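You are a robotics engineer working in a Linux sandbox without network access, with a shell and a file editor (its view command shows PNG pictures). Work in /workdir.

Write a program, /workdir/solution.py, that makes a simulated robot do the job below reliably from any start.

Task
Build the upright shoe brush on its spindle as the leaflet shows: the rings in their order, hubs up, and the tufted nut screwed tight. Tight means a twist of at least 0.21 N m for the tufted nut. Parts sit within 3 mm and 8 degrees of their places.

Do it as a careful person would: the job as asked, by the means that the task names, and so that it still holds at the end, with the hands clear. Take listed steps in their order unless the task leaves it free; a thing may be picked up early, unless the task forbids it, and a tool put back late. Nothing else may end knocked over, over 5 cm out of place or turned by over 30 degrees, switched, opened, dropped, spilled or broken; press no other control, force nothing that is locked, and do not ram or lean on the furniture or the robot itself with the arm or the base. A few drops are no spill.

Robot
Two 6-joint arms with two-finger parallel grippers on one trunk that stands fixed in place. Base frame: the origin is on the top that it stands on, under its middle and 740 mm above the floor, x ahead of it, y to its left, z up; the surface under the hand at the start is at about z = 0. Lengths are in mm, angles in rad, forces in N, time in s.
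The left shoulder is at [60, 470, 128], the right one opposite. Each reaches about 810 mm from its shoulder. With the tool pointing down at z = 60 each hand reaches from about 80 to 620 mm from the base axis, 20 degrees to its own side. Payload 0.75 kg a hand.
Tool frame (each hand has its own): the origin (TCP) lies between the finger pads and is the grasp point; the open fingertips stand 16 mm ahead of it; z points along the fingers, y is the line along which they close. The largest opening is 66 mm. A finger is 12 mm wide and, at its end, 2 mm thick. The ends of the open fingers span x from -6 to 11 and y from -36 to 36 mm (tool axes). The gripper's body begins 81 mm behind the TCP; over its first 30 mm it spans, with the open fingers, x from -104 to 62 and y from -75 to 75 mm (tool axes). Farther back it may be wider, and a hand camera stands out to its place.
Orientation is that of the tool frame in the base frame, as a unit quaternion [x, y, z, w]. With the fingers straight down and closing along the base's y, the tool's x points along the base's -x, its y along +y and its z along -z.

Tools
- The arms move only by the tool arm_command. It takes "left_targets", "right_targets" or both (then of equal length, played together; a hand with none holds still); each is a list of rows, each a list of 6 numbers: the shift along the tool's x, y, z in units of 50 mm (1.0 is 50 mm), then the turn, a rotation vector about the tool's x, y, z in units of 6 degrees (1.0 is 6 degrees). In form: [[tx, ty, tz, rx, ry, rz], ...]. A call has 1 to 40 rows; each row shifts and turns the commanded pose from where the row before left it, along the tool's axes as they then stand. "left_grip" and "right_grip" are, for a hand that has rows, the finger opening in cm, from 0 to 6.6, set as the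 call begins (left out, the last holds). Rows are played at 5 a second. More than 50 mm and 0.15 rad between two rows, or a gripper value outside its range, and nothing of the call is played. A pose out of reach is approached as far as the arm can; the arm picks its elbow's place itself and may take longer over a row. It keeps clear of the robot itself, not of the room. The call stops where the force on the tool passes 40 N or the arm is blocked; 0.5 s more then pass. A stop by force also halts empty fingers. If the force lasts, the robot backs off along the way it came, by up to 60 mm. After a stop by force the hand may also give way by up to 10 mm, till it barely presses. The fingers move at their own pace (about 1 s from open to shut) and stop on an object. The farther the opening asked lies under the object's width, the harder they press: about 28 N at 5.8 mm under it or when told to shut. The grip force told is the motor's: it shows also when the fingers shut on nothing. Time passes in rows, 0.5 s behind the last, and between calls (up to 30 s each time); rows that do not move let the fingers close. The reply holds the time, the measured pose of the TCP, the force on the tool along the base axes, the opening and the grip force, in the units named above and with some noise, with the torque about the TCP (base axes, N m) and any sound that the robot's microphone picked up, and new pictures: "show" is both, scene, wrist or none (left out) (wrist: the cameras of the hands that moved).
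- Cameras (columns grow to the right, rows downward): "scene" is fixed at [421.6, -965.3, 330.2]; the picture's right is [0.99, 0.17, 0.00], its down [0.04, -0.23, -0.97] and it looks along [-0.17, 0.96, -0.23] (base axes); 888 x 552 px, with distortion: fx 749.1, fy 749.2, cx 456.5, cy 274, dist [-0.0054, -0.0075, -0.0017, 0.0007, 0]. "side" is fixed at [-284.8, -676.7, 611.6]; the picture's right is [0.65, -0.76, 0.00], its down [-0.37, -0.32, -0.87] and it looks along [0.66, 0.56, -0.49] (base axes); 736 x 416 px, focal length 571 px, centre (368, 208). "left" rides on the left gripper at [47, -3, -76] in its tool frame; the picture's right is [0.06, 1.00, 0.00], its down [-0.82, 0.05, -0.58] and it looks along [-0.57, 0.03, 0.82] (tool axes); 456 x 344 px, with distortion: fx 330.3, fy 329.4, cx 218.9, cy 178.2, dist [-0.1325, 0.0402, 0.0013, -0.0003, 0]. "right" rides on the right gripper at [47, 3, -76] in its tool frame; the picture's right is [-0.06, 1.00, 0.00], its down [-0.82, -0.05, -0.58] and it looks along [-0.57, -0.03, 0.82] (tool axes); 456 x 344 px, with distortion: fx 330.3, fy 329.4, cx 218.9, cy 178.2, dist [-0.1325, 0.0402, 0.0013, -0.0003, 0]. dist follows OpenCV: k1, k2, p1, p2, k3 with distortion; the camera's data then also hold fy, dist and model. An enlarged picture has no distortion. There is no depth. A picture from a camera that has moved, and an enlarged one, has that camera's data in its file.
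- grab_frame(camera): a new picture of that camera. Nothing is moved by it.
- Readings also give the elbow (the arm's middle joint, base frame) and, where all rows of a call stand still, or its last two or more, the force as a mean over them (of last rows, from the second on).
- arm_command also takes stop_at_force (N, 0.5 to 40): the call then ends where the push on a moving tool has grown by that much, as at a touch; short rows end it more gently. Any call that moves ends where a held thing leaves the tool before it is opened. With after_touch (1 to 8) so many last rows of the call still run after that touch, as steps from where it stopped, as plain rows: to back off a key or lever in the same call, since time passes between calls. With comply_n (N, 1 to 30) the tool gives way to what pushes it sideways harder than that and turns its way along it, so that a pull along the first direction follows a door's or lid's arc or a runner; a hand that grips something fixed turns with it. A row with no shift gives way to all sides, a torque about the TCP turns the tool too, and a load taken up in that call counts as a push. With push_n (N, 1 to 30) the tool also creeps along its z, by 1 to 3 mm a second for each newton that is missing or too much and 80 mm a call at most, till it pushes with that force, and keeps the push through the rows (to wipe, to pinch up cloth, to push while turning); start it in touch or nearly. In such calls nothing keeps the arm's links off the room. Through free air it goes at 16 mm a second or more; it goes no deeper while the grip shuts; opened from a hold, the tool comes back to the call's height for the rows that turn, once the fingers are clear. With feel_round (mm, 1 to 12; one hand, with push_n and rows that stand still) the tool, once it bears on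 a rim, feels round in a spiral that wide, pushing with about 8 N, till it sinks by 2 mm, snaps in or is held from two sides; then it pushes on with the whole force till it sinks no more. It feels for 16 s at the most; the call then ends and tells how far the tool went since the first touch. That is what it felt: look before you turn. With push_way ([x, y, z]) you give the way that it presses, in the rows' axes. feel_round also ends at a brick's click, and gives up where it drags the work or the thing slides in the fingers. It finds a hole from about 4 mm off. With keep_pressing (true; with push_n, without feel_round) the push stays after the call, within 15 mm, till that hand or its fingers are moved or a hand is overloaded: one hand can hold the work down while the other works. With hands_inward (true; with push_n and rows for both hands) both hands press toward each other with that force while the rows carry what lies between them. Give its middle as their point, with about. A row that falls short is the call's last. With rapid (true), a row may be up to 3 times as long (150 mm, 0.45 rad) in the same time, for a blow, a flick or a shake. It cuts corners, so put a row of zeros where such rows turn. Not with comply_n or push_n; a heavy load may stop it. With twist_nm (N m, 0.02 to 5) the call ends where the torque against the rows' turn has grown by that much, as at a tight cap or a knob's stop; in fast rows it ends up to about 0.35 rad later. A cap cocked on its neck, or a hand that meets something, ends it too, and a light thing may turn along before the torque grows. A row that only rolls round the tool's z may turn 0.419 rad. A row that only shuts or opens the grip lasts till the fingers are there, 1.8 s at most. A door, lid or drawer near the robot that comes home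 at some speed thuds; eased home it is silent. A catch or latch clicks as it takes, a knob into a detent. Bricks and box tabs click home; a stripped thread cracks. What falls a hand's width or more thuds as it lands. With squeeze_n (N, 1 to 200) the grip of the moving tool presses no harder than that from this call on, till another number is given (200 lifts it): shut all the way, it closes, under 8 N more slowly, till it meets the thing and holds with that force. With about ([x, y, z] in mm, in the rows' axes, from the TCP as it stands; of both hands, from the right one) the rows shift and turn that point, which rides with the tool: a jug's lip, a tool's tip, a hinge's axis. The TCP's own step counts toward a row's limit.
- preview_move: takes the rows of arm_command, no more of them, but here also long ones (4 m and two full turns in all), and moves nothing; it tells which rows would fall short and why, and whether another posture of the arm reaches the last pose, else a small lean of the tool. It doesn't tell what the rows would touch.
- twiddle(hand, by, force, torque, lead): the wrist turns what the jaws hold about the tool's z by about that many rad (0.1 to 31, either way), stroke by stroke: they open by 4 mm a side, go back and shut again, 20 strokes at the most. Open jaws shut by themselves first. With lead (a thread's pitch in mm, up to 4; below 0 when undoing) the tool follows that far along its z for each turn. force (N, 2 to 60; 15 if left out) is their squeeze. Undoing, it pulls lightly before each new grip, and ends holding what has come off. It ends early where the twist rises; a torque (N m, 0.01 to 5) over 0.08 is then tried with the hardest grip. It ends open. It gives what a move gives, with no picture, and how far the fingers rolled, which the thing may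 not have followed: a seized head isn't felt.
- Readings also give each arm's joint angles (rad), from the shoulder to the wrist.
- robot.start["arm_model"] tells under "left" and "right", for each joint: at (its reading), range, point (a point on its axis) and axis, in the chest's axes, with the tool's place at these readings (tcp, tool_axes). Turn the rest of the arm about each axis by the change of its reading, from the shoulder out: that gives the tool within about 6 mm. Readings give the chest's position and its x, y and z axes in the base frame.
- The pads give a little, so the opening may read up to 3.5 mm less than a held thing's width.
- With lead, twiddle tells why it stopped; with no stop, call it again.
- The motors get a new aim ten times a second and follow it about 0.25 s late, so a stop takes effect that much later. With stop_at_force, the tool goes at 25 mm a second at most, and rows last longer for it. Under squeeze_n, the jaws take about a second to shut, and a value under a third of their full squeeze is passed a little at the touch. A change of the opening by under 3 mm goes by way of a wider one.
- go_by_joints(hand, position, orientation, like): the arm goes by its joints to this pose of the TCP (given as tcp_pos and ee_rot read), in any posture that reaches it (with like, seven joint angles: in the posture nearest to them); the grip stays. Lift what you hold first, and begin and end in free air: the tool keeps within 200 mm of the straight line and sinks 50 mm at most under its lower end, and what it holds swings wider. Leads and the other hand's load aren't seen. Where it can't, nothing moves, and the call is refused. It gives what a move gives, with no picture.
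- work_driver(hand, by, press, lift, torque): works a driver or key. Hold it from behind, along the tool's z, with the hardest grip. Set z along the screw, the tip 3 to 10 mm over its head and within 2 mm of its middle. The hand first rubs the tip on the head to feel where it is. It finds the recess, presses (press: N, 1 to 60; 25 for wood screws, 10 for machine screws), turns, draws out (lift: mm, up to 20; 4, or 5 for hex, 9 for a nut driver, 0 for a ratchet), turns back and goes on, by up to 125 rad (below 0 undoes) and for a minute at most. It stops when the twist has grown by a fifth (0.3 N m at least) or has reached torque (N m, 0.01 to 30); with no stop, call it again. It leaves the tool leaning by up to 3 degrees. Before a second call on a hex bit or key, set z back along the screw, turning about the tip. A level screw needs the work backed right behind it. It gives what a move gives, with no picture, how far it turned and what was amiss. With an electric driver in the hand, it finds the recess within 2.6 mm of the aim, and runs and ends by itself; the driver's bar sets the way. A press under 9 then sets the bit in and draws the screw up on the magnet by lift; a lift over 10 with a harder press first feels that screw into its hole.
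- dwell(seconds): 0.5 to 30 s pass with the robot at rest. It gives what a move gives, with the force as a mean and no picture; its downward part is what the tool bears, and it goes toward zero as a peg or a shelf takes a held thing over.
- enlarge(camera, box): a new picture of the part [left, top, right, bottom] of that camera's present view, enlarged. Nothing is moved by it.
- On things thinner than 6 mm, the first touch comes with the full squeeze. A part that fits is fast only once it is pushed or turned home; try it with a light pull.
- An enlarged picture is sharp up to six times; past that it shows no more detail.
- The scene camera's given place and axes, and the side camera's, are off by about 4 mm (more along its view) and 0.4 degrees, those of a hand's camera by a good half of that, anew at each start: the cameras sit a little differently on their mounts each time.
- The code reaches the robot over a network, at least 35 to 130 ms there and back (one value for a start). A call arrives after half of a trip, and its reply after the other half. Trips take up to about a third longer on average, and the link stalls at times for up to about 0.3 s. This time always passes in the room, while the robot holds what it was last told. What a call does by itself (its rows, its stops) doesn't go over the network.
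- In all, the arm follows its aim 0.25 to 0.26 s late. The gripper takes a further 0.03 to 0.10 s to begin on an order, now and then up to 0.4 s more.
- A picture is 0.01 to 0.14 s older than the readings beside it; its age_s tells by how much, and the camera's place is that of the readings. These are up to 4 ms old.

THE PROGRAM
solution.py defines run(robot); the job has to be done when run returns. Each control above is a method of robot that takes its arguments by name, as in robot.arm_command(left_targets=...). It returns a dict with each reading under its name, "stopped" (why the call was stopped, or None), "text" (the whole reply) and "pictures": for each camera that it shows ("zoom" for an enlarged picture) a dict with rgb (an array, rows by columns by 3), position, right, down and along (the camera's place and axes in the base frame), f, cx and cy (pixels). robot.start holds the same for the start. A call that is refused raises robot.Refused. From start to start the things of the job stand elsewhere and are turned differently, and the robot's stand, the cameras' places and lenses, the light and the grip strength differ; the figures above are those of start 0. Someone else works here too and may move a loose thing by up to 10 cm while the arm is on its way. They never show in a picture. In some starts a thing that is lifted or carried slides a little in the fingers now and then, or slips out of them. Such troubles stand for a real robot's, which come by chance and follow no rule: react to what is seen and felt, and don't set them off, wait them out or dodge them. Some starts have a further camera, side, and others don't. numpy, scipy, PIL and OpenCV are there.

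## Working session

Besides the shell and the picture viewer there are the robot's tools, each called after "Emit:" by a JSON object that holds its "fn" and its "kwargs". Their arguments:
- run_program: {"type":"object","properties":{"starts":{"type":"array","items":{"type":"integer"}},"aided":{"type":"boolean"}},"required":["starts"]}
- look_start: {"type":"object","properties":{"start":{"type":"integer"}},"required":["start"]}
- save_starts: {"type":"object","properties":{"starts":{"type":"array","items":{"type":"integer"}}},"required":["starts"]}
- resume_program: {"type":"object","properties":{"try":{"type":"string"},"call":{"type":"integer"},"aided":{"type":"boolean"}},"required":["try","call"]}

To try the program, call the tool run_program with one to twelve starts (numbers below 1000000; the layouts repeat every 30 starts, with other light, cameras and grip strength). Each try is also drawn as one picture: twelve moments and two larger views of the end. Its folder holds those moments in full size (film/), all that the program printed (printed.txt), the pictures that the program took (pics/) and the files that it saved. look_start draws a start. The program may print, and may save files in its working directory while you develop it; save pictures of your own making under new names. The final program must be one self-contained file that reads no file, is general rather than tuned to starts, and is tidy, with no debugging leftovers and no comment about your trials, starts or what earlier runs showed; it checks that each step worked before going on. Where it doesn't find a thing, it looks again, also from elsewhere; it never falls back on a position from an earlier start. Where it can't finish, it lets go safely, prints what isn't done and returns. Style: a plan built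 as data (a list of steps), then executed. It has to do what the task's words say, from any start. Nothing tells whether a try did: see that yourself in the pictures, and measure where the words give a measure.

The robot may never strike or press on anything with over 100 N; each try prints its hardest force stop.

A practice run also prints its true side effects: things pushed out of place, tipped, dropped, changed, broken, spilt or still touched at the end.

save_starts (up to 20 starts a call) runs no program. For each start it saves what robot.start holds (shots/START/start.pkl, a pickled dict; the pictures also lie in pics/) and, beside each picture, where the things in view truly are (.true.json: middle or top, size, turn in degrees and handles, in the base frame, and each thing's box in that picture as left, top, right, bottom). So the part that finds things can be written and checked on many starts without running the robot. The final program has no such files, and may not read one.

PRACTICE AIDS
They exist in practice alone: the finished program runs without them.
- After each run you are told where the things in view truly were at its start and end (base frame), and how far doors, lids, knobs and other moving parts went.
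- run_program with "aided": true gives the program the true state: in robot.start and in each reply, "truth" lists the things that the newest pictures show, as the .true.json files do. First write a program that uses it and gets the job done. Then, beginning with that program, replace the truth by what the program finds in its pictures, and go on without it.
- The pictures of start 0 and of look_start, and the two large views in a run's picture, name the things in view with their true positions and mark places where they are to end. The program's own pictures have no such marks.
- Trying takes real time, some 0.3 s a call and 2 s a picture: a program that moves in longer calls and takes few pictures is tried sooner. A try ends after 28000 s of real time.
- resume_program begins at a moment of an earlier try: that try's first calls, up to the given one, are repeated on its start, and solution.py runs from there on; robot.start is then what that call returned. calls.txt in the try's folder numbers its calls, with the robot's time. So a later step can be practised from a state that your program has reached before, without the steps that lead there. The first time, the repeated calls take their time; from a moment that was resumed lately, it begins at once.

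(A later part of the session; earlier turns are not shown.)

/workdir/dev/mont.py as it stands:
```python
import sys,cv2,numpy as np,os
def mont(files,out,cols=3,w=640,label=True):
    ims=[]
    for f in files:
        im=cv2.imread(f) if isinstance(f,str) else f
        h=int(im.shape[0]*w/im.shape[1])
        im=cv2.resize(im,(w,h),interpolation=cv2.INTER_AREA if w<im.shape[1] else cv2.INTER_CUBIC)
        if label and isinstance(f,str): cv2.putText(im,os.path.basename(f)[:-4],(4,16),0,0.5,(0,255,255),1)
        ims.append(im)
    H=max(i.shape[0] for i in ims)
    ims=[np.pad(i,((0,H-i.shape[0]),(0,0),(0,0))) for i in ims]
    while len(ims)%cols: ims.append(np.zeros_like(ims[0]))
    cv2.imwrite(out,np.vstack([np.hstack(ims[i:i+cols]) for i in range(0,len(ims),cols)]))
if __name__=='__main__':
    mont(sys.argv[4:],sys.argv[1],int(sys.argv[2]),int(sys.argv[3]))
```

Emit:
{"fn": "run_program", "kwargs": {"starts": [0,1,3,5,7,8,11,13,19,21,25,27], "aided": true}}

```text
start 0: the program ran to its end; ended at 34 s after 28 calls; force stops 0; side effects: none; picture: runs/019_start0/film.png
truly, at the start (base frame, mm): brush spindle middle [419.0, 84.0, 100.0], turned 6.0 degrees; drive collar middle [194.0, -206.0, 7.0], turned -75.0 degrees; stiff brush ring middle [311.0, -259.0, 12.0], turned 21.0 degrees; fibre brush ring middle [146.0, -31.0, 12.0], turned 122.0 degrees; stiff brush ring middle [536.0, 186.0, 12.0], turned -95.0 degrees; soft brush ring middle [245.0, -62.0, 12.0], turned -144.0 degrees; fibre brush ring middle [180.0, -331.0, 12.0], turned 50.0 degrees; soft brush ring middle [250.0, 197.0, 12.0], turned -151.0 degrees; clamp washer middle [285.0, -134.0, 6.0], turned -171.0 degrees; tufted nut middle [322.0, -83.0, 16.0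], turned 88.0 degrees; leaflet middle [535.0, -310.0, 133.0], turned -98.0 degrees
truly, at the end (base frame, mm): brush spindle middle [419.0, 84.0, 100.0], turned 6.0 degrees; drive collar middle [194.0, -206.0, 7.0], turned -75.0 degrees; stiff brush ring middle [311.0, -259.0, 12.0], turned 21.0 degrees; fibre brush ring middle [146.0, -31.0, 12.0], turned 122.0 degrees; stiff brush ring middle [536.0, 186.0, 12.0], turned -95.0 degrees; soft brush ring middle [245.0, -62.0, 12.0], turned -144.0 degrees; fibre brush ring middle [180.0, -331.0, 12.0], turned 50.0 degrees; soft brush ring middle [250.0, 197.0, 12.0], turned -151.0 degrees; clamp washer middle [285.0, -134.0, 6.0], turned -171.0 degrees; tufted nut middle [322.0, -83.0, 16.0], turned 88.0 degrees
wall 1797978123.5013165
left [303.4 125.2 352.9]
right [ 221.9 -284.7  403.9]
left 320 300 20 [-3. -5.  4. -1. -2.  3.] None 15.2 None
left 200 300 20 [ 6. -6. -7. -2.  6.  5.] None 17.6 None
left 280 220 140 [ 1.  5. -9. -1.  7. -3.] None 23.5 None
left 240 100 180 [ 1.  1. -7.  2.  1.  1.] None 27.1 None
left 280 340 180 [ 0. -5. -1.  2. -6.  5.] None 30.5 None
left 240 380 180 [10. -1. -7.  1.  1. 15.] None 33.2 None
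right 320 -300 -20 [-2.  4.  2. -0. -1. -2.] None 35.4 None
right 200 -260 0 [-3.  1. -6. -0.  2. -2.] None 37.8 None
right 320 -180 -60 [-5. -9. 14.  3. -7. -4.] None 41.2 None
right 360 -380 -100 [ 1. -3. -4.  2. -1. -2.] None 45.6 None
right 200 -380 -160 [ 1. -5.  0.  1. -3.  1.] None 49.4 None
right 40 -180 -140 [-1.  2.  5.  1.  2. -3.] None 52.7 None
wall 1797978176.1863618

start 1: the program ran to its end; ended at 33 s after 28 calls; force stops 0; side effects: none; picture: runs/019_start1/film.png
truly, at the start (base frame, mm): brush spindle middle [264.0, 87.0, 100.0], turned -87.0 degrees; drive collar middle [120.0, -140.0, 7.0], turned -120.0 degrees; stiff brush ring middle [198.0, -181.0, 12.0], turned 8.0 degrees; fibre brush ring middle [92.0, -14.0, 12.0], turned 94.0 degrees; stiff brush ring middle [126.0, 98.0, 12.0], turned -60.0 degrees; soft brush ring middle [-80.0, -93.0, 12.0], turned 89.0 degrees; fibre brush ring middle [126.0, -267.0, 12.0], turned -165.0 degrees; soft brush ring middle [182.0, 360.0, 12.0], turned 36.0 degrees; clamp washer middle [84.0, 224.0, 6.0], turned -151.0 degrees; tufted nut middle [176.0, -354.0, 16.0], turned -75.0 degrees; leaflet middle [391.0, -249.0, 133.0], turned -100.0 degrees
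truly, at the end (base frame, mm): brush spindle middle [264.0, 87.0, 100.0], turned -87.0 degrees; drive collar middle [120.0, -140.0, 7.0], turned -120.0 degrees; stiff brush ring middle [198.0, -181.0, 12.0], turned 8.0 degrees; fibre brush ring middle [92.0, -14.0, 12.0], turned 94.0 degrees; stiff brush ring middle [126.0, 98.0, 12.0], turned -60.0 degrees; soft brush ring middle [-80.0, -93.0, 12.0], turned 89.0 degrees; fibre brush ring middle [126.0, -267.0, 12.0], turned -165.0 degrees; soft brush ring middle [182.0, 360.0, 12.0], turned 36.0 degrees; clamp washer middle [84.0, 224.0, 6.0], turned -151.0 degrees; tufted nut middle [176.0, -354.0, 16.0], turned -75.0 degrees; leaflet middle [391.0, -249.0, 133.0], turned -100.0 degrees
wall 1797978156.603193
left [280.6 189.5 337.9]
right [ 228.7 -176.2  389.9]
left 320 300 20 [-5. -6. -1.  3.  1. -3.] None 15.8 None
left 200 300 20 [-6. -3. -6.  1.  0. -7.] None 18.1 None
left 280 220 140 [ 3. -1.  5. -2.  1.  6.] None 24.6 None
left 240 100 180 [ 5.  2. -7. -1.  1. -1.] None 27.8 None
left 280 340 180 [ -3. -13.  12.  -1.  -8.  -2.] None 30.7 None
left 240 380 180 [ 2. -8.  2. -3.  1.  7.] None 32.6 None
right 320 -300 -20 [-7. -3.  2. -0.  2. -7.] None 34.9 None
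right 200 -260 0 [-10.  -5.  -9.   6.   7. -11.] None 37.2 None
right 320 -180 -60 [-3. -1.  5.  0. -5. -3.] None 40.5 None
right 360 -380 -100 [ -8.  12. -20.  -0.   2.  -8.] None 43.3 None
right 200 -380 -160 [-2. -6. -0. -1.  1. -3.] None 46.4 None
right 40 -180 -140 [-2.  3.  1. -3. -1. -6.] None 49.0 None
wall 1797978205.5927458

start 3: the program ran to its end; ended at 34 s after 28 calls; force stops 0; side effects: none; picture: runs/019_start3/film.png
truly, at the start (base frame, mm): brush spindle middle [233.0, -27.0, 100.0], turned -85.0 degrees; drive collar middle [215.0, -207.0, 7.0], turned -3.0 degrees; stiff brush ring middle [140.0, -160.0, 12.0], turned -90.0 degrees; fibre brush ring middle [230.0, 152.0, 12.0], turned 178.0 degrees; stiff brush ring middle [329.0, 253.0, 12.0], turned -100.0 degrees; soft brush ring middle [24.0, -187.0, 12.0], turned 69.0 degrees; fibre brush ring middle [77.0, 74.0, 12.0], turned -99.0 degrees; soft brush ring middle [98.0, -70.0, 12.0], turned -88.0 degrees; clamp washer middle [380.0, 145.0, 6.0], turned 90.0 degrees; tufted nut middle [22.0, 212.0, 16.0], turned 102.0 degrees; leaflet middle [437.0, -258.0, 133.0], turned -98.0 degrees
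truly, at the end (base frame, mm): brush spindle middle [233.0, -27.0, 100.0], turned -85.0 degrees; drive collar middle [215.0, -207.0, 7.0], turned -3.0 degrees; stiff brush ring middle [140.0, -160.0, 12.0], turned -90.0 degrees; fibre brush ring middle [230.0, 152.0, 12.0], turned 178.0 degrees; stiff brush ring middle [329.0, 253.0, 12.0], turned -100.0 degrees; soft brush ring middle [24.0, -187.0, 12.0], turned 69.0 degrees; fibre brush ring middle [77.0, 74.0, 12.0], turned -99.0 degrees; soft brush ring middle [98.0, -70.0, 12.0], turned -88.0 degrees; clamp washer middle [380.0, 145.0, 6.0], turned 90.0 degrees; tufted nut middle [22.0, 212.0, 16.0], turned 102.0 degrees
wall 1797978127.6004777
left [250.  241.8 386.5]
right [ 306.  -104.   357.7]
left 320 300 20 [-3.  0. -2.  0. -4. -5.] None 16.2 None
left 200 300 20 [-21.  -3.  -2.   4.  -5. -20.] None 18.4 None
left 280 220 140 [-5.  1. -2.  2.  0. -9.] None 24.1 None
left 240 100 180 [ 2.  1.  0. -2. -1. -5.] None 26.9 None
left 280 340 180 [ 19.   2. -12.  -2.  -1.  23.] None 29.8 None
left 240 380 180 [18. -4.  0.  1. -0. 19.] None 32.5 None
right 320 -300 -20 [-4. -4.  3. -2. -4. -5.] None 34.5 None
right 200 -260 0 [ 21. -10.  14.  -5.   0.  25.] None 36.8 None
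right 320 -180 -60 [ -3. -11.  18.  -4.  -8.  -3.] None 40.0 None
right 360 -380 -100 [-7. -0. -6.  3. -0. -6.] None 44.5 None
right 200 -380 -160 [ -2. -15.  13.  -3.  -7.  -5.] None 48.1 None
right 40 -180 -140 [ -5.  -6.  11.   0.  -6. -10.] None 52.0 None
wall 1797978179.5729666

start 5: the program ran to its end; ended at 34 s after 28 calls; force stops 0; side effects: none; picture: runs/019_start5/film.png
truly, at the start (base frame, mm): brush spindle middle [170.0, 100.0, 100.0], turned 22.0 degrees; drive collar middle [296.0, -161.0, 7.0], turned 122.0 degrees; stiff brush ring middle [221.0, -336.0, 12.0], turned -16.0 degrees; fibre brush ring middle [170.0, -26.0, 12.0], turned -78.0 degrees; stiff brush ring middle [283.0, 367.0, 12.0], turned 112.0 degrees; soft brush ring middle [97.0, -292.0, 12.0], turned 142.0 degrees; fibre brush ring middle [190.0, -147.0, 12.0], turned 70.0 degrees; soft brush ring middle [390.0, 174.0, 12.0], turned 108.0 degrees; clamp washer middle [428.0, 281.0, 6.0], turned -47.0 degrees; tufted nut middle [299.0, 54.0, 16.0], turned 12.0 degrees; leaflet middle [478.0, -235.0, 133.0], turned -97.0 degrees
truly, at the end (base frame, mm): brush spindle middle [170.0, 100.0, 100.0], turned 22.0 degrees; drive collar middle [296.0, -161.0, 7.0], turned 122.0 degrees; stiff brush ring middle [221.0, -336.0, 12.0], turned -16.0 degrees; fibre brush ring middle [170.0, -26.0, 12.0], turned -78.0 degrees; stiff brush ring middle [283.0, 367.0, 12.0], turned 112.0 degrees; soft brush ring middle [97.0, -292.0, 12.0], turned 142.0 degrees; fibre brush ring middle [190.0, -147.0, 12.0], turned 70.0 degrees; soft brush ring middle [390.0, 174.0, 12.0], turned 108.0 degrees; clamp washer middle [428.0, 281.0, 6.0], turned -47.0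 degrees; tufted nut middle [299.0, 54.0, 16.0], turned 12.0 degrees
wall 1797978182.8063533
left [289.7 281.5 320.6]
right [ 238.8 -131.8  396.1]
left 320 300 20 [ 2. -0. -6. -2.  3. -2.] None 14.8 None
left 200 300 20 [ -6. -10.  -3.  -1.   3.  -9.] None 16.8 None
left 280 220 140 [ 1.  1.  3.  0. -1. -3.] None 21.7 None
left 240 100 180 [ 3. -1.  0. -3. -5. -1.] None 24.5 None
left 280 340 180 [-10.  -3.  -3.  -1.  -5.  -8.] None 26.8 None
left 240 380 180 [ -4.  -2.  -2.  -5.  -2. -12.] None 28.8 None
right 320 -300 -20 [-1. -3.  9.  1. -6. -4.] None 30.7 None
right 200 -260 0 [-9. -1. -7.  2.  5. -6.] None 32.5 None
right 320 -180 -60 [ 3. -7. 14.  1. -5.  4.] None 35.5 None
right 360 -380 -100 [ 4. -7. 10.  4. -9.  8.] None 38.3 None
right 200 -380 -160 [ 1. -2.  1.  1. -4. -2.] None 40.8 None
right 40 -180 -140 [ 2.  8. -8.  4.  3.  6.] None 43.2 None
wall 1797978225.9894907

start 7: the program ran to its end; ended at 35 s after 28 calls; force stops 0; side effects: none; picture: runs/019_start7/film.png
truly, at the start (base frame, mm): brush spindle middle [499.0, 84.0, 100.0], turned -42.0 degrees; drive collar middle [228.0, 22.0, 7.0], turned -63.0 degrees; stiff brush ring middle [318.0, -113.0, 12.0], turned -30.0 degrees; fibre brush ring middle [132.0, 246.0, 12.0], turned -51.0 degrees; stiff brush ring middle [517.0, 263.0, 12.0], turned 94.0 degrees; soft brush ring middle [410.0, -71.0, 12.0], turned -106.0 degrees; fibre brush ring middle [302.0, -323.0, 12.0], turned -112.0 degrees; soft brush ring middle [344.0, 78.0, 12.0], turned 109.0 degrees; clamp washer middle [373.0, 311.0, 6.0], turned 132.0 degrees; tufted nut middle [365.0, 223.0, 16.0], turned 80.0 degrees; leaflet middle [585.0, -279.0, 133.0], turned -98.0 degrees
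truly, at the end (base frame, mm): brush spindle middle [499.0, 84.0, 100.0], turned -42.0 degrees; drive collar middle [228.0, 22.0, 7.0], turned -63.0 degrees; stiff brush ring middle [318.0, -113.0, 12.0], turned -30.0 degrees; fibre brush ring middle [132.0, 246.0, 12.0], turned -51.0 degrees; stiff brush ring middle [517.0, 263.0, 12.0], turned 94.0 degrees; soft brush ring middle [410.0, -71.0, 12.0], turned -106.0 degrees; fibre brush ring middle [302.0, -323.0, 12.0], turned -112.0 degrees; soft brush ring middle [344.0, 78.0, 12.0], turned 109.0 degrees; clamp washer middle [373.0, 311.0, 6.0], turned 132.0 degrees; tufted nut middle [365.0, 223.0, 16.0], turned 80.0 degrees
wall 1797978126.113386
left [315.2 242.9 331.6]
right [ 298.  -139.6  346.9]
left 320 300 20 [-0. -1.  0.  1.  5. -3.] None 15.9 None
left 200 300 20 [ 2. -6. -7.  5.  7. -0.] None 18.2 None
left 280 220 140 [-0. -3.  9. -1. -5. -3.] None 24.0 None
left 240 100 180 [ -3.   6. -10.  -0.   3.  -6.] None 27.0 None
left 280 340 180 [-19.   7. -21.  -0.   5. -16.] None 29.9 None
left 240 380 180 [-18.   6. -20.  -6.   6. -16.] None 32.7 None
right 320 -300 -20 [-3.  1.  3.  2.  2. -5.] None 34.4 None
right 200 -260 0 [ -6.  -4. -12.  -2.  12.  -6.] None 36.8 None
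right 320 -180 -60 [  1.   6. -11.  -3.   7.  -4.] None 40.3 None
right 360 -380 -100 [ -0.  -0. -26.  -1.  15.  -9.] None 44.7 None
right 200 -380 -160 [-1. -6.  3. -4. -3. -6.] None 48.4 None
right 40 -180 -140 [ -3.   8. -21.  -1.  20.   3.] None 52.3 None
wall 1797978178.4137251

start 8: the program ran to its end; ended at 32 s after 28 calls; force stops 0; side effects: none; picture: runs/019_start8/film.png
truly, at the start (base frame, mm): brush spindle middle [109.0, 278.0, 100.0], turned -147.0 degrees; drive collar middle [144.0, -207.0, 7.0], turned 149.0 degrees; stiff brush ring middle [253.0, -338.0, 12.0], turned -54.0 degrees; fibre brush ring middle [281.0, 45.0, 12.0], turned -16.0 degrees; stiff brush ring middle [298.0, 142.0, 12.0], turned 161.0 degrees; soft brush ring middle [103.0, -29.0, 12.0], turned -166.0 degrees; fibre brush ring middle [119.0, -316.0, 12.0], turned -162.0 degrees; soft brush ring middle [334.0, 265.0, 12.0], turned -65.0 degrees; clamp washer middle [218.0, -88.0, 6.0], turned 25.0 degrees; tufted nut middle [43.0, -223.0, 16.0], turned 151.0 degrees; leaflet middle [427.0, -275.0, 133.0], turned -95.0 degrees
truly, at the end (base frame, mm): brush spindle middle [109.0, 278.0, 100.0], turned -147.0 degrees; drive collar middle [144.0, -207.0, 7.0], turned 149.0 degrees; stiff brush ring middle [253.0, -338.0, 12.0], turned -54.0 degrees; fibre brush ring middle [281.0, 45.0, 12.0], turned -16.0 degrees; stiff brush ring middle [298.0, 142.0, 12.0], turned 161.0 degrees; soft brush ring middle [103.0, -29.0, 12.0], turned -166.0 degrees; fibre brush ring middle [119.0, -316.0, 12.0], turned -162.0 degrees; soft brush ring middle [334.0, 265.0, 12.0], turned -65.0 degrees; clamp washer middle [218.0, -88.0, 6.0], turned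 25.0 degrees; tufted nut middle [43.0, -223.0, 16.0], turned 151.0 degrees
wall 1797978190.591442
left [280.  193.6 335.6]
right [ 267.4 -219.9  326.8]
left 320 300 20 [-1. -2. -0.  0. -0. -4.] None 14.7 None
left 200 300 20 [ 8. -6. -4. -2.  5.  3.] None 16.8 None
left 280 220 140 [ 2.  1.  1.  0. -1.  2.] None 21.8 None
left 240 100 180 [ 2.  4. -4. -2. -3. -5.] None 23.9 None
left 280 340 180 [ 3. -2. -8. -0. -2.  5.] None 26.4 None
left 240 380 180 [ 0. -3. -7.  0.  0. -1.] None 27.9 None
right 320 -300 -20 [-3. -6.  6.  0. -3. -0.] None 30.1 None
right 200 -260 0 [-3. -0. -1.  3. -2.  2.] None 32.6 None
right 320 -180 -60 [ 1.  5. -7. -1.  6.  1.] None 35.4 None
right 360 -380 -100 [ 1.  3. -6.  0.  0. -1.] None 38.2 None
right 200 -380 -160 [-2. -7. -5. -3.  3. -2.] None 41.0 None
right 40 -180 -140 [-3.  4. -5. -4.  5. -3.] None 43.9 None
wall 1797978234.5240114

start 11: the program ran to its end; ended at 36 s after 28 calls; force stops 0; side effects: none; picture: runs/019_start11/film.png
truly, at the start (base frame, mm): brush spindle middle [368.0, 65.0, 100.0], turned -90.0 degrees; drive collar middle [222.0, 147.0, 7.0], turned -147.0 degrees; stiff brush ring middle [411.0, -220.0, 12.0], turned -126.0 degrees; fibre brush ring middle [343.0, 257.0, 12.0], turned 15.0 degrees; stiff brush ring middle [462.0, 422.0, 12.0], turned -62.0 degrees; soft brush ring middle [307.0, -255.0, 12.0], turned 135.0 degrees; fibre brush ring middle [247.0, -90.0, 12.0], turned 73.0 degrees; soft brush ring middle [427.0, 284.0, 12.0], turned -99.0 degrees; clamp washer middle [398.0, -87.0, 6.0], turned 96.0 degrees; tufted nut middle [233.0, 10.0, 16.0], turned -149.0 degrees; leaflet middle [598.0, -198.0, 133.0], turned -100.0 degrees
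truly, at the end (base frame, mm): brush spindle middle [368.0, 65.0, 100.0], turned -90.0 degrees; drive collar middle [222.0, 147.0, 7.0], turned -147.0 degrees; stiff brush ring middle [411.0, -220.0, 12.0], turned -126.0 degrees; fibre brush ring middle [343.0, 257.0, 12.0], turned 15.0 degrees; stiff brush ring middle [462.0, 422.0, 12.0], turned -62.0 degrees; soft brush ring middle [307.0, -255.0, 12.0], turned 135.0 degrees; fibre brush ring middle [247.0, -90.0, 12.0], turned 73.0 degrees; soft brush ring middle [427.0, 284.0, 12.0], turned -99.0 degrees; clamp washer middle [398.0, -87.0, 6.0], turned 96.0 degrees; tufted nut middle [233.0, 10.0, 16.0], turned -149.0 degrees
wall 1797978151.1533148
left [275.5 207.3 330.8]
right [ 295.2 -149.8  366. ]
left 320 300 20 [ 2. -1. -2. -0. -2. -1.] None 15.4 None
left 200 300 20 [ 6.  0. -8. -1.  2.  4.] None 18.1 None
left 280 220 140 [ 2.  2. -2.  2. -0. -1.] None 23.7 None
left 240 100 180 [  3.   5. -13.  -2.   6.   0.] None 27.3 None
left 280 340 180 [ 1.  1. -9.  1. -1.  6.] None 30.5 None
left 240 380 180 [ 3. -4. -9. -0.  5.  0.] None 34.3 None
right 320 -300 -20 [-0. -3.  5. -4.  1. -1.] None 36.3 None
right 200 -260 0 [ 4. -3. -9.  2.  4.  2.] None 38.9 None
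right 320 -180 -60 [-3. -4.  9.  2. -3. -5.] None 41.8 None
right 360 -380 -100 [-2. -5.  3.  4. -5.  1.] None 44.6 None
right 200 -380 -160 [-1. -5. -2. -3.  2. -1.] None 47.4 None
right 40 -180 -140 [-0. -0.  9.  0. -4.  1.] None 49.8 None
wall 1797978200.9853544

start 13: the program ran to its end; ended at 34 s after 28 calls; force stops 0; side effects: none; picture: runs/019_start13/film.png
truly, at the start (base frame, mm): brush spindle middle [272.0, 55.0, 100.0], turned -97.0 degrees; drive collar middle [350.0, 194.0, 7.0], turned -169.0 degrees; stiff brush ring middle [169.0, -116.0, 12.0], turned -155.0 degrees; fibre brush ring middle [435.0, 112.0, 12.0], turned 142.0 degrees; stiff brush ring middle [453.0, 317.0, 12.0], turned 112.0 degrees; soft brush ring middle [252.0, -70.0, 12.0], turned -80.0 degrees; fibre brush ring middle [62.0, -137.0, 12.0], turned -136.0 degrees; soft brush ring middle [153.0, 90.0, 12.0], turned 99.0 degrees; clamp washer middle [136.0, 280.0, 6.0], turned -107.0 degrees; tufted nut middle [236.0, 170.0, 16.0], turned -54.0 degrees; leaflet middle [482.0, -188.0, 133.0], turned -99.0 degrees
truly, at the end (base frame, mm): brush spindle middle [272.0, 55.0, 100.0], turned -97.0 degrees; drive collar middle [350.0, 194.0, 7.0], turned -169.0 degrees; stiff brush ring middle [169.0, -116.0, 12.0], turned -155.0 degrees; fibre brush ring middle [435.0, 112.0, 12.0], turned 142.0 degrees; stiff brush ring middle [453.0, 317.0, 12.0], turned 112.0 degrees; soft brush ring middle [252.0, -70.0, 12.0], turned -80.0 degrees; fibre brush ring middle [62.0, -137.0, 12.0], turned -136.0 degrees; soft brush ring middle [153.0, 90.0, 12.0], turned 99.0 degrees; clamp washer middle [136.0, 280.0, 6.0], turned -107.0 degrees;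 tufted nut middle [236.0, 170.0, 16.0], turned -54.0 degrees
wall 1797978187.7019944
left [222.8 281.7 377.3]
right [252.6 -74.9 356.2]
left 320 300 20 [-2.  5. -2.  3.  3. -4.] None 15.5 None
left 200 300 20 [-3.  1. -5.  5. -1. -5.] None 17.4 None
left 280 220 140 [ 3. -3. -1. -4.  2.  2.] None 22.5 None
left 240 100 180 [ 2. -6.  4. -2. -1. -3.] None 25.1 None
left 280 340 180 [ 3. -1. -7. -5. -1.  5.] None 27.6 None
left 240 380 180 [ 5. -1. -2. -7. -4. -0.] None 29.6 None
right 320 -300 -20 [-0. -2.  5. -2. -1. -1.] None 31.3 None
right 200 -260 0 [-2. -1. -3. -1.  3.  1.] None 33.1 None
right 320 -180 -60 [ 0. -0.  1. -3.  4. -0.] None 36.2 None
right 360 -380 -100 [-6. -5.  1. -1. -5. -7.] None 39.0 None
right 200 -380 -160 [ -9.  -2.  -3.  -1.   2. -11.] None 41.9 None
right 40 -180 -140 [ 5. 15. -8. -1. -1.  3.] None 44.9 None
wall 1797978232.6250212

start 19: the program ran to its end; ended at 33 s after 28 calls; force stops 0; side effects: none; picture: runs/019_start19/film.png
truly, at the start (base frame, mm): brush spindle middle [390.0, 9.0, 100.0], turned -164.0 degrees; drive collar middle [274.0, 62.0, 7.0], turned -84.0 degrees; stiff brush ring middle [179.0, -374.0, 12.0], turned -33.0 degrees; fibre brush ring middle [429.0, 236.0, 12.0], turned 77.0 degrees; stiff brush ring middle [284.0, 188.0, 12.0], turned -70.0 degrees; soft brush ring middle [180.0, -42.0, 12.0], turned -58.0 degrees; fibre brush ring middle [107.0, -212.0, 12.0], turned -95.0 degrees; soft brush ring middle [105.0, 248.0, 12.0], turned 136.0 degrees; clamp washer middle [90.0, 3.0, 6.0], turned 141.0 degrees; tufted nut middle [212.0, 68.0, 16.0], turned -151.0 degrees; leaflet middle [472.0, -306.0, 133.0], turned -95.0 degrees
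truly, at the end (base frame, mm): brush spindle middle [390.0, 9.0, 100.0], turned -164.0 degrees; drive collar middle [274.0, 62.0, 7.0], turned -84.0 degrees; stiff brush ring middle [179.0, -374.0, 12.0], turned -33.0 degrees; fibre brush ring middle [429.0, 236.0, 12.0], turned 77.0 degrees; stiff brush ring middle [284.0, 188.0, 12.0], turned -70.0 degrees; soft brush ring middle [180.0, -42.0, 12.0], turned -58.0 degrees; fibre brush ring middle [107.0, -212.0, 12.0], turned -95.0 degrees; soft brush ring middle [105.0, 248.0, 12.0], turned 136.0 degrees; clamp washer middle [90.0, 3.0, 6.0], turned 141.0 degrees; tufted nut middle [212.0, 68.0, 16.0], turned -151.0 degrees
wall 1797978127.538957
left [245.1 120.3 398. ]
right [ 241.  -256.   378.9]
left 320 300 20 [-3. -3.  1.  2. -2. -5.] None 14.8 None
left 200 300 20 [-7. -2. -3.  2. -6. -6.] None 16.8 None
left 280 220 140 [ 2.  4. -2. -1.  2. -0.] None 22.7 None
left 240 100 180 [  1.  -8.  14.  -2. -10.  -6.] None 25.4 None
left 280 340 180 [ 1. -1. -3. -2. -5.  4.] None 28.2 None
left 240 380 180 [ 2. -7.  1. -2. -5. -1.] None 30.0 None
right 320 -300 -20 [-5. -1.  3. -1.  1. -1.] None 32.5 None
right 200 -260 0 [ 3. -3. -1. -3.  2.  6.] None 34.9 None
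right 320 -180 -60 [-2. -5.  4. -2.  0.  3.] None 38.1 None
right 360 -380 -100 [-0. -1. -5.  1.  3.  3.] None 41.7 None
right 200 -380 -160 [-0. -6.  0. -3.  2. -1.] None 45.2 None
right 40 -180 -140 [-2.  3.  1.  4. -2. -4.] None 48.7 None
wall 1797978176.207016

start 21: the program ran to its end; ended at 33 s after 29 calls; force stops 0; side effects: none; picture: runs/019_start21/film.png
truly, at the start (base frame, mm): brush spindle middle [288.0, -77.0, 100.0], turned 93.0 degrees; drive collar middle [130.0, -102.0, 7.0], turned 143.0 degrees; stiff brush ring middle [341.0, -336.0, 12.0], turned -88.0 degrees; fibre brush ring middle [363.0, 74.0, 12.0], turned -109.0 degrees; stiff brush ring middle [152.0, 229.0, 12.0], turned -15.0 degrees; soft brush ring middle [447.0, -7.0, 12.0], turned -94.0 degrees; fibre brush ring middle [261.0, -277.0, 12.0], turned -21.0 degrees; soft brush ring middle [307.0, 161.0, 12.0], turned -14.0 degrees; clamp washer middle [259.0, -176.0, 6.0], turned -24.0 degrees; tufted nut middle [54.0, -206.0, 16.0], turned 44.0 degrees; leaflet middle [531.0, -303.0, 133.0], turned -99.0 degrees
truly, at the end (base frame, mm): brush spindle middle [288.0, -77.0, 100.0], turned 93.0 degrees; drive collar middle [130.0, -102.0, 7.0], turned 143.0 degrees; stiff brush ring middle [341.0, -336.0, 12.0], turned -88.0 degrees; fibre brush ring middle [363.0, 74.0, 12.0], turned -109.0 degrees; stiff brush ring middle [152.0, 229.0, 12.0], turned -15.0 degrees; soft brush ring middle [447.0, -7.0, 12.0], turned -94.0 degrees; fibre brush ring middle [261.0, -277.0, 12.0], turned -21.0 degrees; soft brush ring middle [307.0, 161.0, 12.0], turned -14.0 degrees; clamp washer middle [259.0, -176.0, 6.0], turned -24.0 degrees; tufted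 nut middle [54.0, -206.0, 16.0], turned 44.0 degrees
wall 1797978153.3787863
left [289.1371012   20.12364558 251.91241918]
right [ 190.2 -376.7  415.4]
left 320 300 20 [ 1. -3.  3. -3.  1.  1.] None 14.8 None
left 200 300 20 [-3. -3. -4.  5.  2. -4.] None 17.6 None
left 280 220 140 [ 2.  1.  2. -5.  4. -4.] None 23.7 None
left 240 100 180 [ 3. -3.  3. -1. -1.  0.] None 27.3 None
left 280 340 180 [ 5. -9. -2.  3. -1.  4.] None 30.6 None
left 240 380 180 [-4. -8.  2. -2. -1. -3.] None 33.9 None
right 320 -300 -20 [ 4.  1.  8. -0. -0.  2.] None 35.7 None
right 200 -260 0 [ 7. -4. -2. -2.  3.  7.] None 37.8 None
right 320 -180 -60 [-2. -1.  7. -0. -1.  0.] None 40.7 None
right 360 -380 -100 [-0. -2. -3. -0. -2.  0.] None 43.5 None
right 200 -380 -160 [ -4. -10.   2.   1.  -0.  -7.] None 46.4 None
right 40 -180 -140 [ 2. -2.  9. -2. -2. -3.] None 48.6 None
wall 1797978201.960291

start 25: the program ran to its end; ended at 35 s after 28 calls; force stops 0; side effects: none; picture: runs/019_start25/film.png
truly, at the start (base frame, mm): brush spindle middle [179.0, -2.0, 100.0], turned -161.0 degrees; drive collar middle [362.0, 167.0, 7.0], turned -53.0 degrees; stiff brush ring middle [300.0, -230.0, 12.0], turned 112.0 degrees; fibre brush ring middle [148.0, 208.0, 12.0], turned -162.0 degrees; stiff brush ring middle [247.0, 204.0, 12.0], turned 82.0 degrees; soft brush ring middle [324.0, 82.0, 12.0], turned 168.0 degrees; fibre brush ring middle [167.0, -127.0, 12.0], turned 85.0 degrees; soft brush ring middle [271.0, 291.0, 12.0], turned -90.0 degrees; clamp washer middle [78.0, 181.0, 6.0], turned 99.0 degrees; tufted nut middle [447.0, 194.0, 16.0], turned 136.0 degrees; leaflet middle [504.0, -222.0, 133.0], turned -104.0 degrees
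truly, at the end (base frame, mm): brush spindle middle [179.0, -2.0, 100.0], turned -161.0 degrees; drive collar middle [362.0, 167.0, 7.0], turned -53.0 degrees; stiff brush ring middle [300.0, -230.0, 12.0], turned 112.0 degrees; fibre brush ring middle [148.0, 208.0, 12.0], turned -162.0 degrees; stiff brush ring middle [247.0, 204.0, 12.0], turned 82.0 degrees; soft brush ring middle [324.0, 82.0, 12.0], turned 168.0 degrees; fibre brush ring middle [167.0, -127.0, 12.0], turned 85.0 degrees; soft brush ring middle [271.0, 291.0, 12.0], turned -90.0 degrees; clamp washer middle [78.0, 181.0, 6.0], turned 99.0 degrees; tufted nut middle [447.0, 194.0, 16.0], turned 136.0 degrees
wall 1797978188.3175502
left [256.7 238.  364.7]
right [ 272.2 -209.3  329.4]
left 320 300 20 [2. 0. 0. 1. 4. 1.] None 14.9 None
left 200 300 20 [-4. -9. -0. -2.  8. -9.] None 17.1 None
left 280 220 140 [  5.   7. -13.  -3.   9.  -0.] None 21.5 None
left 240 100 180 [-1. -5. 10. -1. -7. -3.] None 23.7 None
left 280 340 180 [  2.  -1. -12.   2.   5.   6.] None 26.5 None
left 240 380 180 [  5.  -1. -11.   0.   4.   2.] None 28.7 None
right 320 -300 -20 [-3. -0.  7.  2. -0. -4.] None 30.3 None
right 200 -260 0 [-11.  -4.  -5.   4.  -2.  -9.] None 32.1 None
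right 320 -180 -60 [ -2. -10.  18.  -1. -10.  -6.] None 34.6 None
right 360 -380 -100 [ 3. -5.  1.  1.  2. -0.] None 38.4 None
right 200 -380 -160 [ -6. -12.   7.  -4.  -2. -13.] None 41.1 None
right 40 -180 -140 [ 3. -1.  2. -1.  5.  1.] None 43.5 None
wall 1797978231.840083

start 27: the program ran to its end; ended at 33 s after 28 calls; force stops 0; side effects: none; picture: runs/019_start27/film.png
truly, at the start (base frame, mm): brush spindle middle [87.0, -157.0, 100.0], turned -17.0 degrees; drive collar middle [280.0, 18.0, 7.0], turned -75.0 degrees; stiff brush ring middle [335.0, -218.0, 12.0], turned -178.0 degrees; fibre brush ring middle [331.0, 232.0, 12.0], turned 74.0 degrees; stiff brush ring middle [443.0, 181.0, 12.0], turned -49.0 degrees; soft brush ring middle [235.0, 98.0, 12.0], turned 4.0 degrees; fibre brush ring middle [245.0, -119.0, 12.0], turned -1.0 degrees; soft brush ring middle [151.0, 162.0, 12.0], turned 36.0 degrees; clamp washer middle [566.0, 154.0, 6.0], turned 106.0 degrees; tufted nut middle [338.0, 309.0, 16.0], turned -159.0 degrees; leaflet middle [521.0, -172.0, 133.0], turned -97.0 degrees
truly, at the end (base frame, mm): brush spindle middle [87.0, -157.0, 100.0], turned -17.0 degrees; drive collar middle [280.0, 18.0, 7.0], turned -75.0 degrees; stiff brush ring middle [335.0, -218.0, 12.0], turned -178.0 degrees; fibre brush ring middle [331.0, 232.0, 12.0], turned 74.0 degrees; stiff brush ring middle [443.0, 181.0, 12.0], turned -49.0 degrees; soft brush ring middle [235.0, 98.0, 12.0], turned 4.0 degrees; fibre brush ring middle [245.0, -119.0, 12.0], turned -1.0 degrees; soft brush ring middle [151.0, 162.0, 12.0], turned 36.0 degrees; clamp washer middle [566.0, 154.0, 6.0], turned 106.0 degrees;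 tufted nut middle [338.0, 309.0, 16.0], turned -159.0 degrees
wall 1797978156.6115637
left [303.8 128.8 352.9]
right [ 215.9 -290.6  386.6]
left 320 300 20 [ 3. -1. -5. -1.  5. -3.] None 15.8 None
left 200 300 20 [-9. -5.  0.  1. -3. -9.] None 18.2 None
left 280 220 140 [ 6. -1.  2. -3.  2.  3.] None 23.9 None
left 240 100 180 [-1.  2. -5.  2.  3. -3.] None 28.7 None
left 280 340 180 [ 3. -3. -1. -5. -6.  1.] None 31.2 None
left 240 380 180 [-3. -7.  3.  0. -3. -3.] None 32.9 None
right 320 -300 -20 [-4.  5.  2.  2.  4. -4.] None 35.3 None
right 200 -260 0 [-3.  0. -9. -0.  6. -1.] None 37.2 None
right 320 -180 -60 [ 0.  0. -2. -0.  4.  2.] None 40.5 None
right 360 -380 -100 [-2. -1.  5.  4. -7.  4.] None 43.7 None
right 200 -380 -160 [ 2. -3. -2. -3. -2. -0.] None 46.7 None
right 40 -180 -140 [ 7.  0. -3.  4.  3.  7.] None 49.1 None
wall 1797978205.738658
```

```bash
cd /workdir; grep -h wall runs/0{19,2*,30}_*/printed.txt
```

```text
wall 1797978123.5013165
wall 1797978176.1863618
wall 1797978156.603193
wall 1797978205.5927458
wall 1797978151.1533148
wall 1797978200.9853544
wall 1797978187.7019944
wall 1797978232.6250212
wall 1797978127.538957
wall 1797978176.207016
wall 1797978153.3787863
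wall 1797978201.960291
wall 1797978188.3175502
wall 1797978231.840083
wall 1797978156.6115637
wall 1797978205.738658
wall 1797978127.6004777
wall 1797978179.5729666
wall 1797978182.8063533
wall 1797978225.9894907
wall 1797978126.113386
wall 1797978178.4137251
wall 1797978190.591442
wall 1797978234.5240114grep: runs/02*_*/printed.txt: No such file or directory
grep: runs/030_*/printed.txt: No such file or directory
```

```bash
cd /workdir; python dev/mont.py view/a.png 4 456 $(ls runs/019_start1/pics/*.png | grep -v 000_) $(ls runs/019_start19/pics/*.png | grep -v 000_ | head -8)
```

```text
(no output)
```

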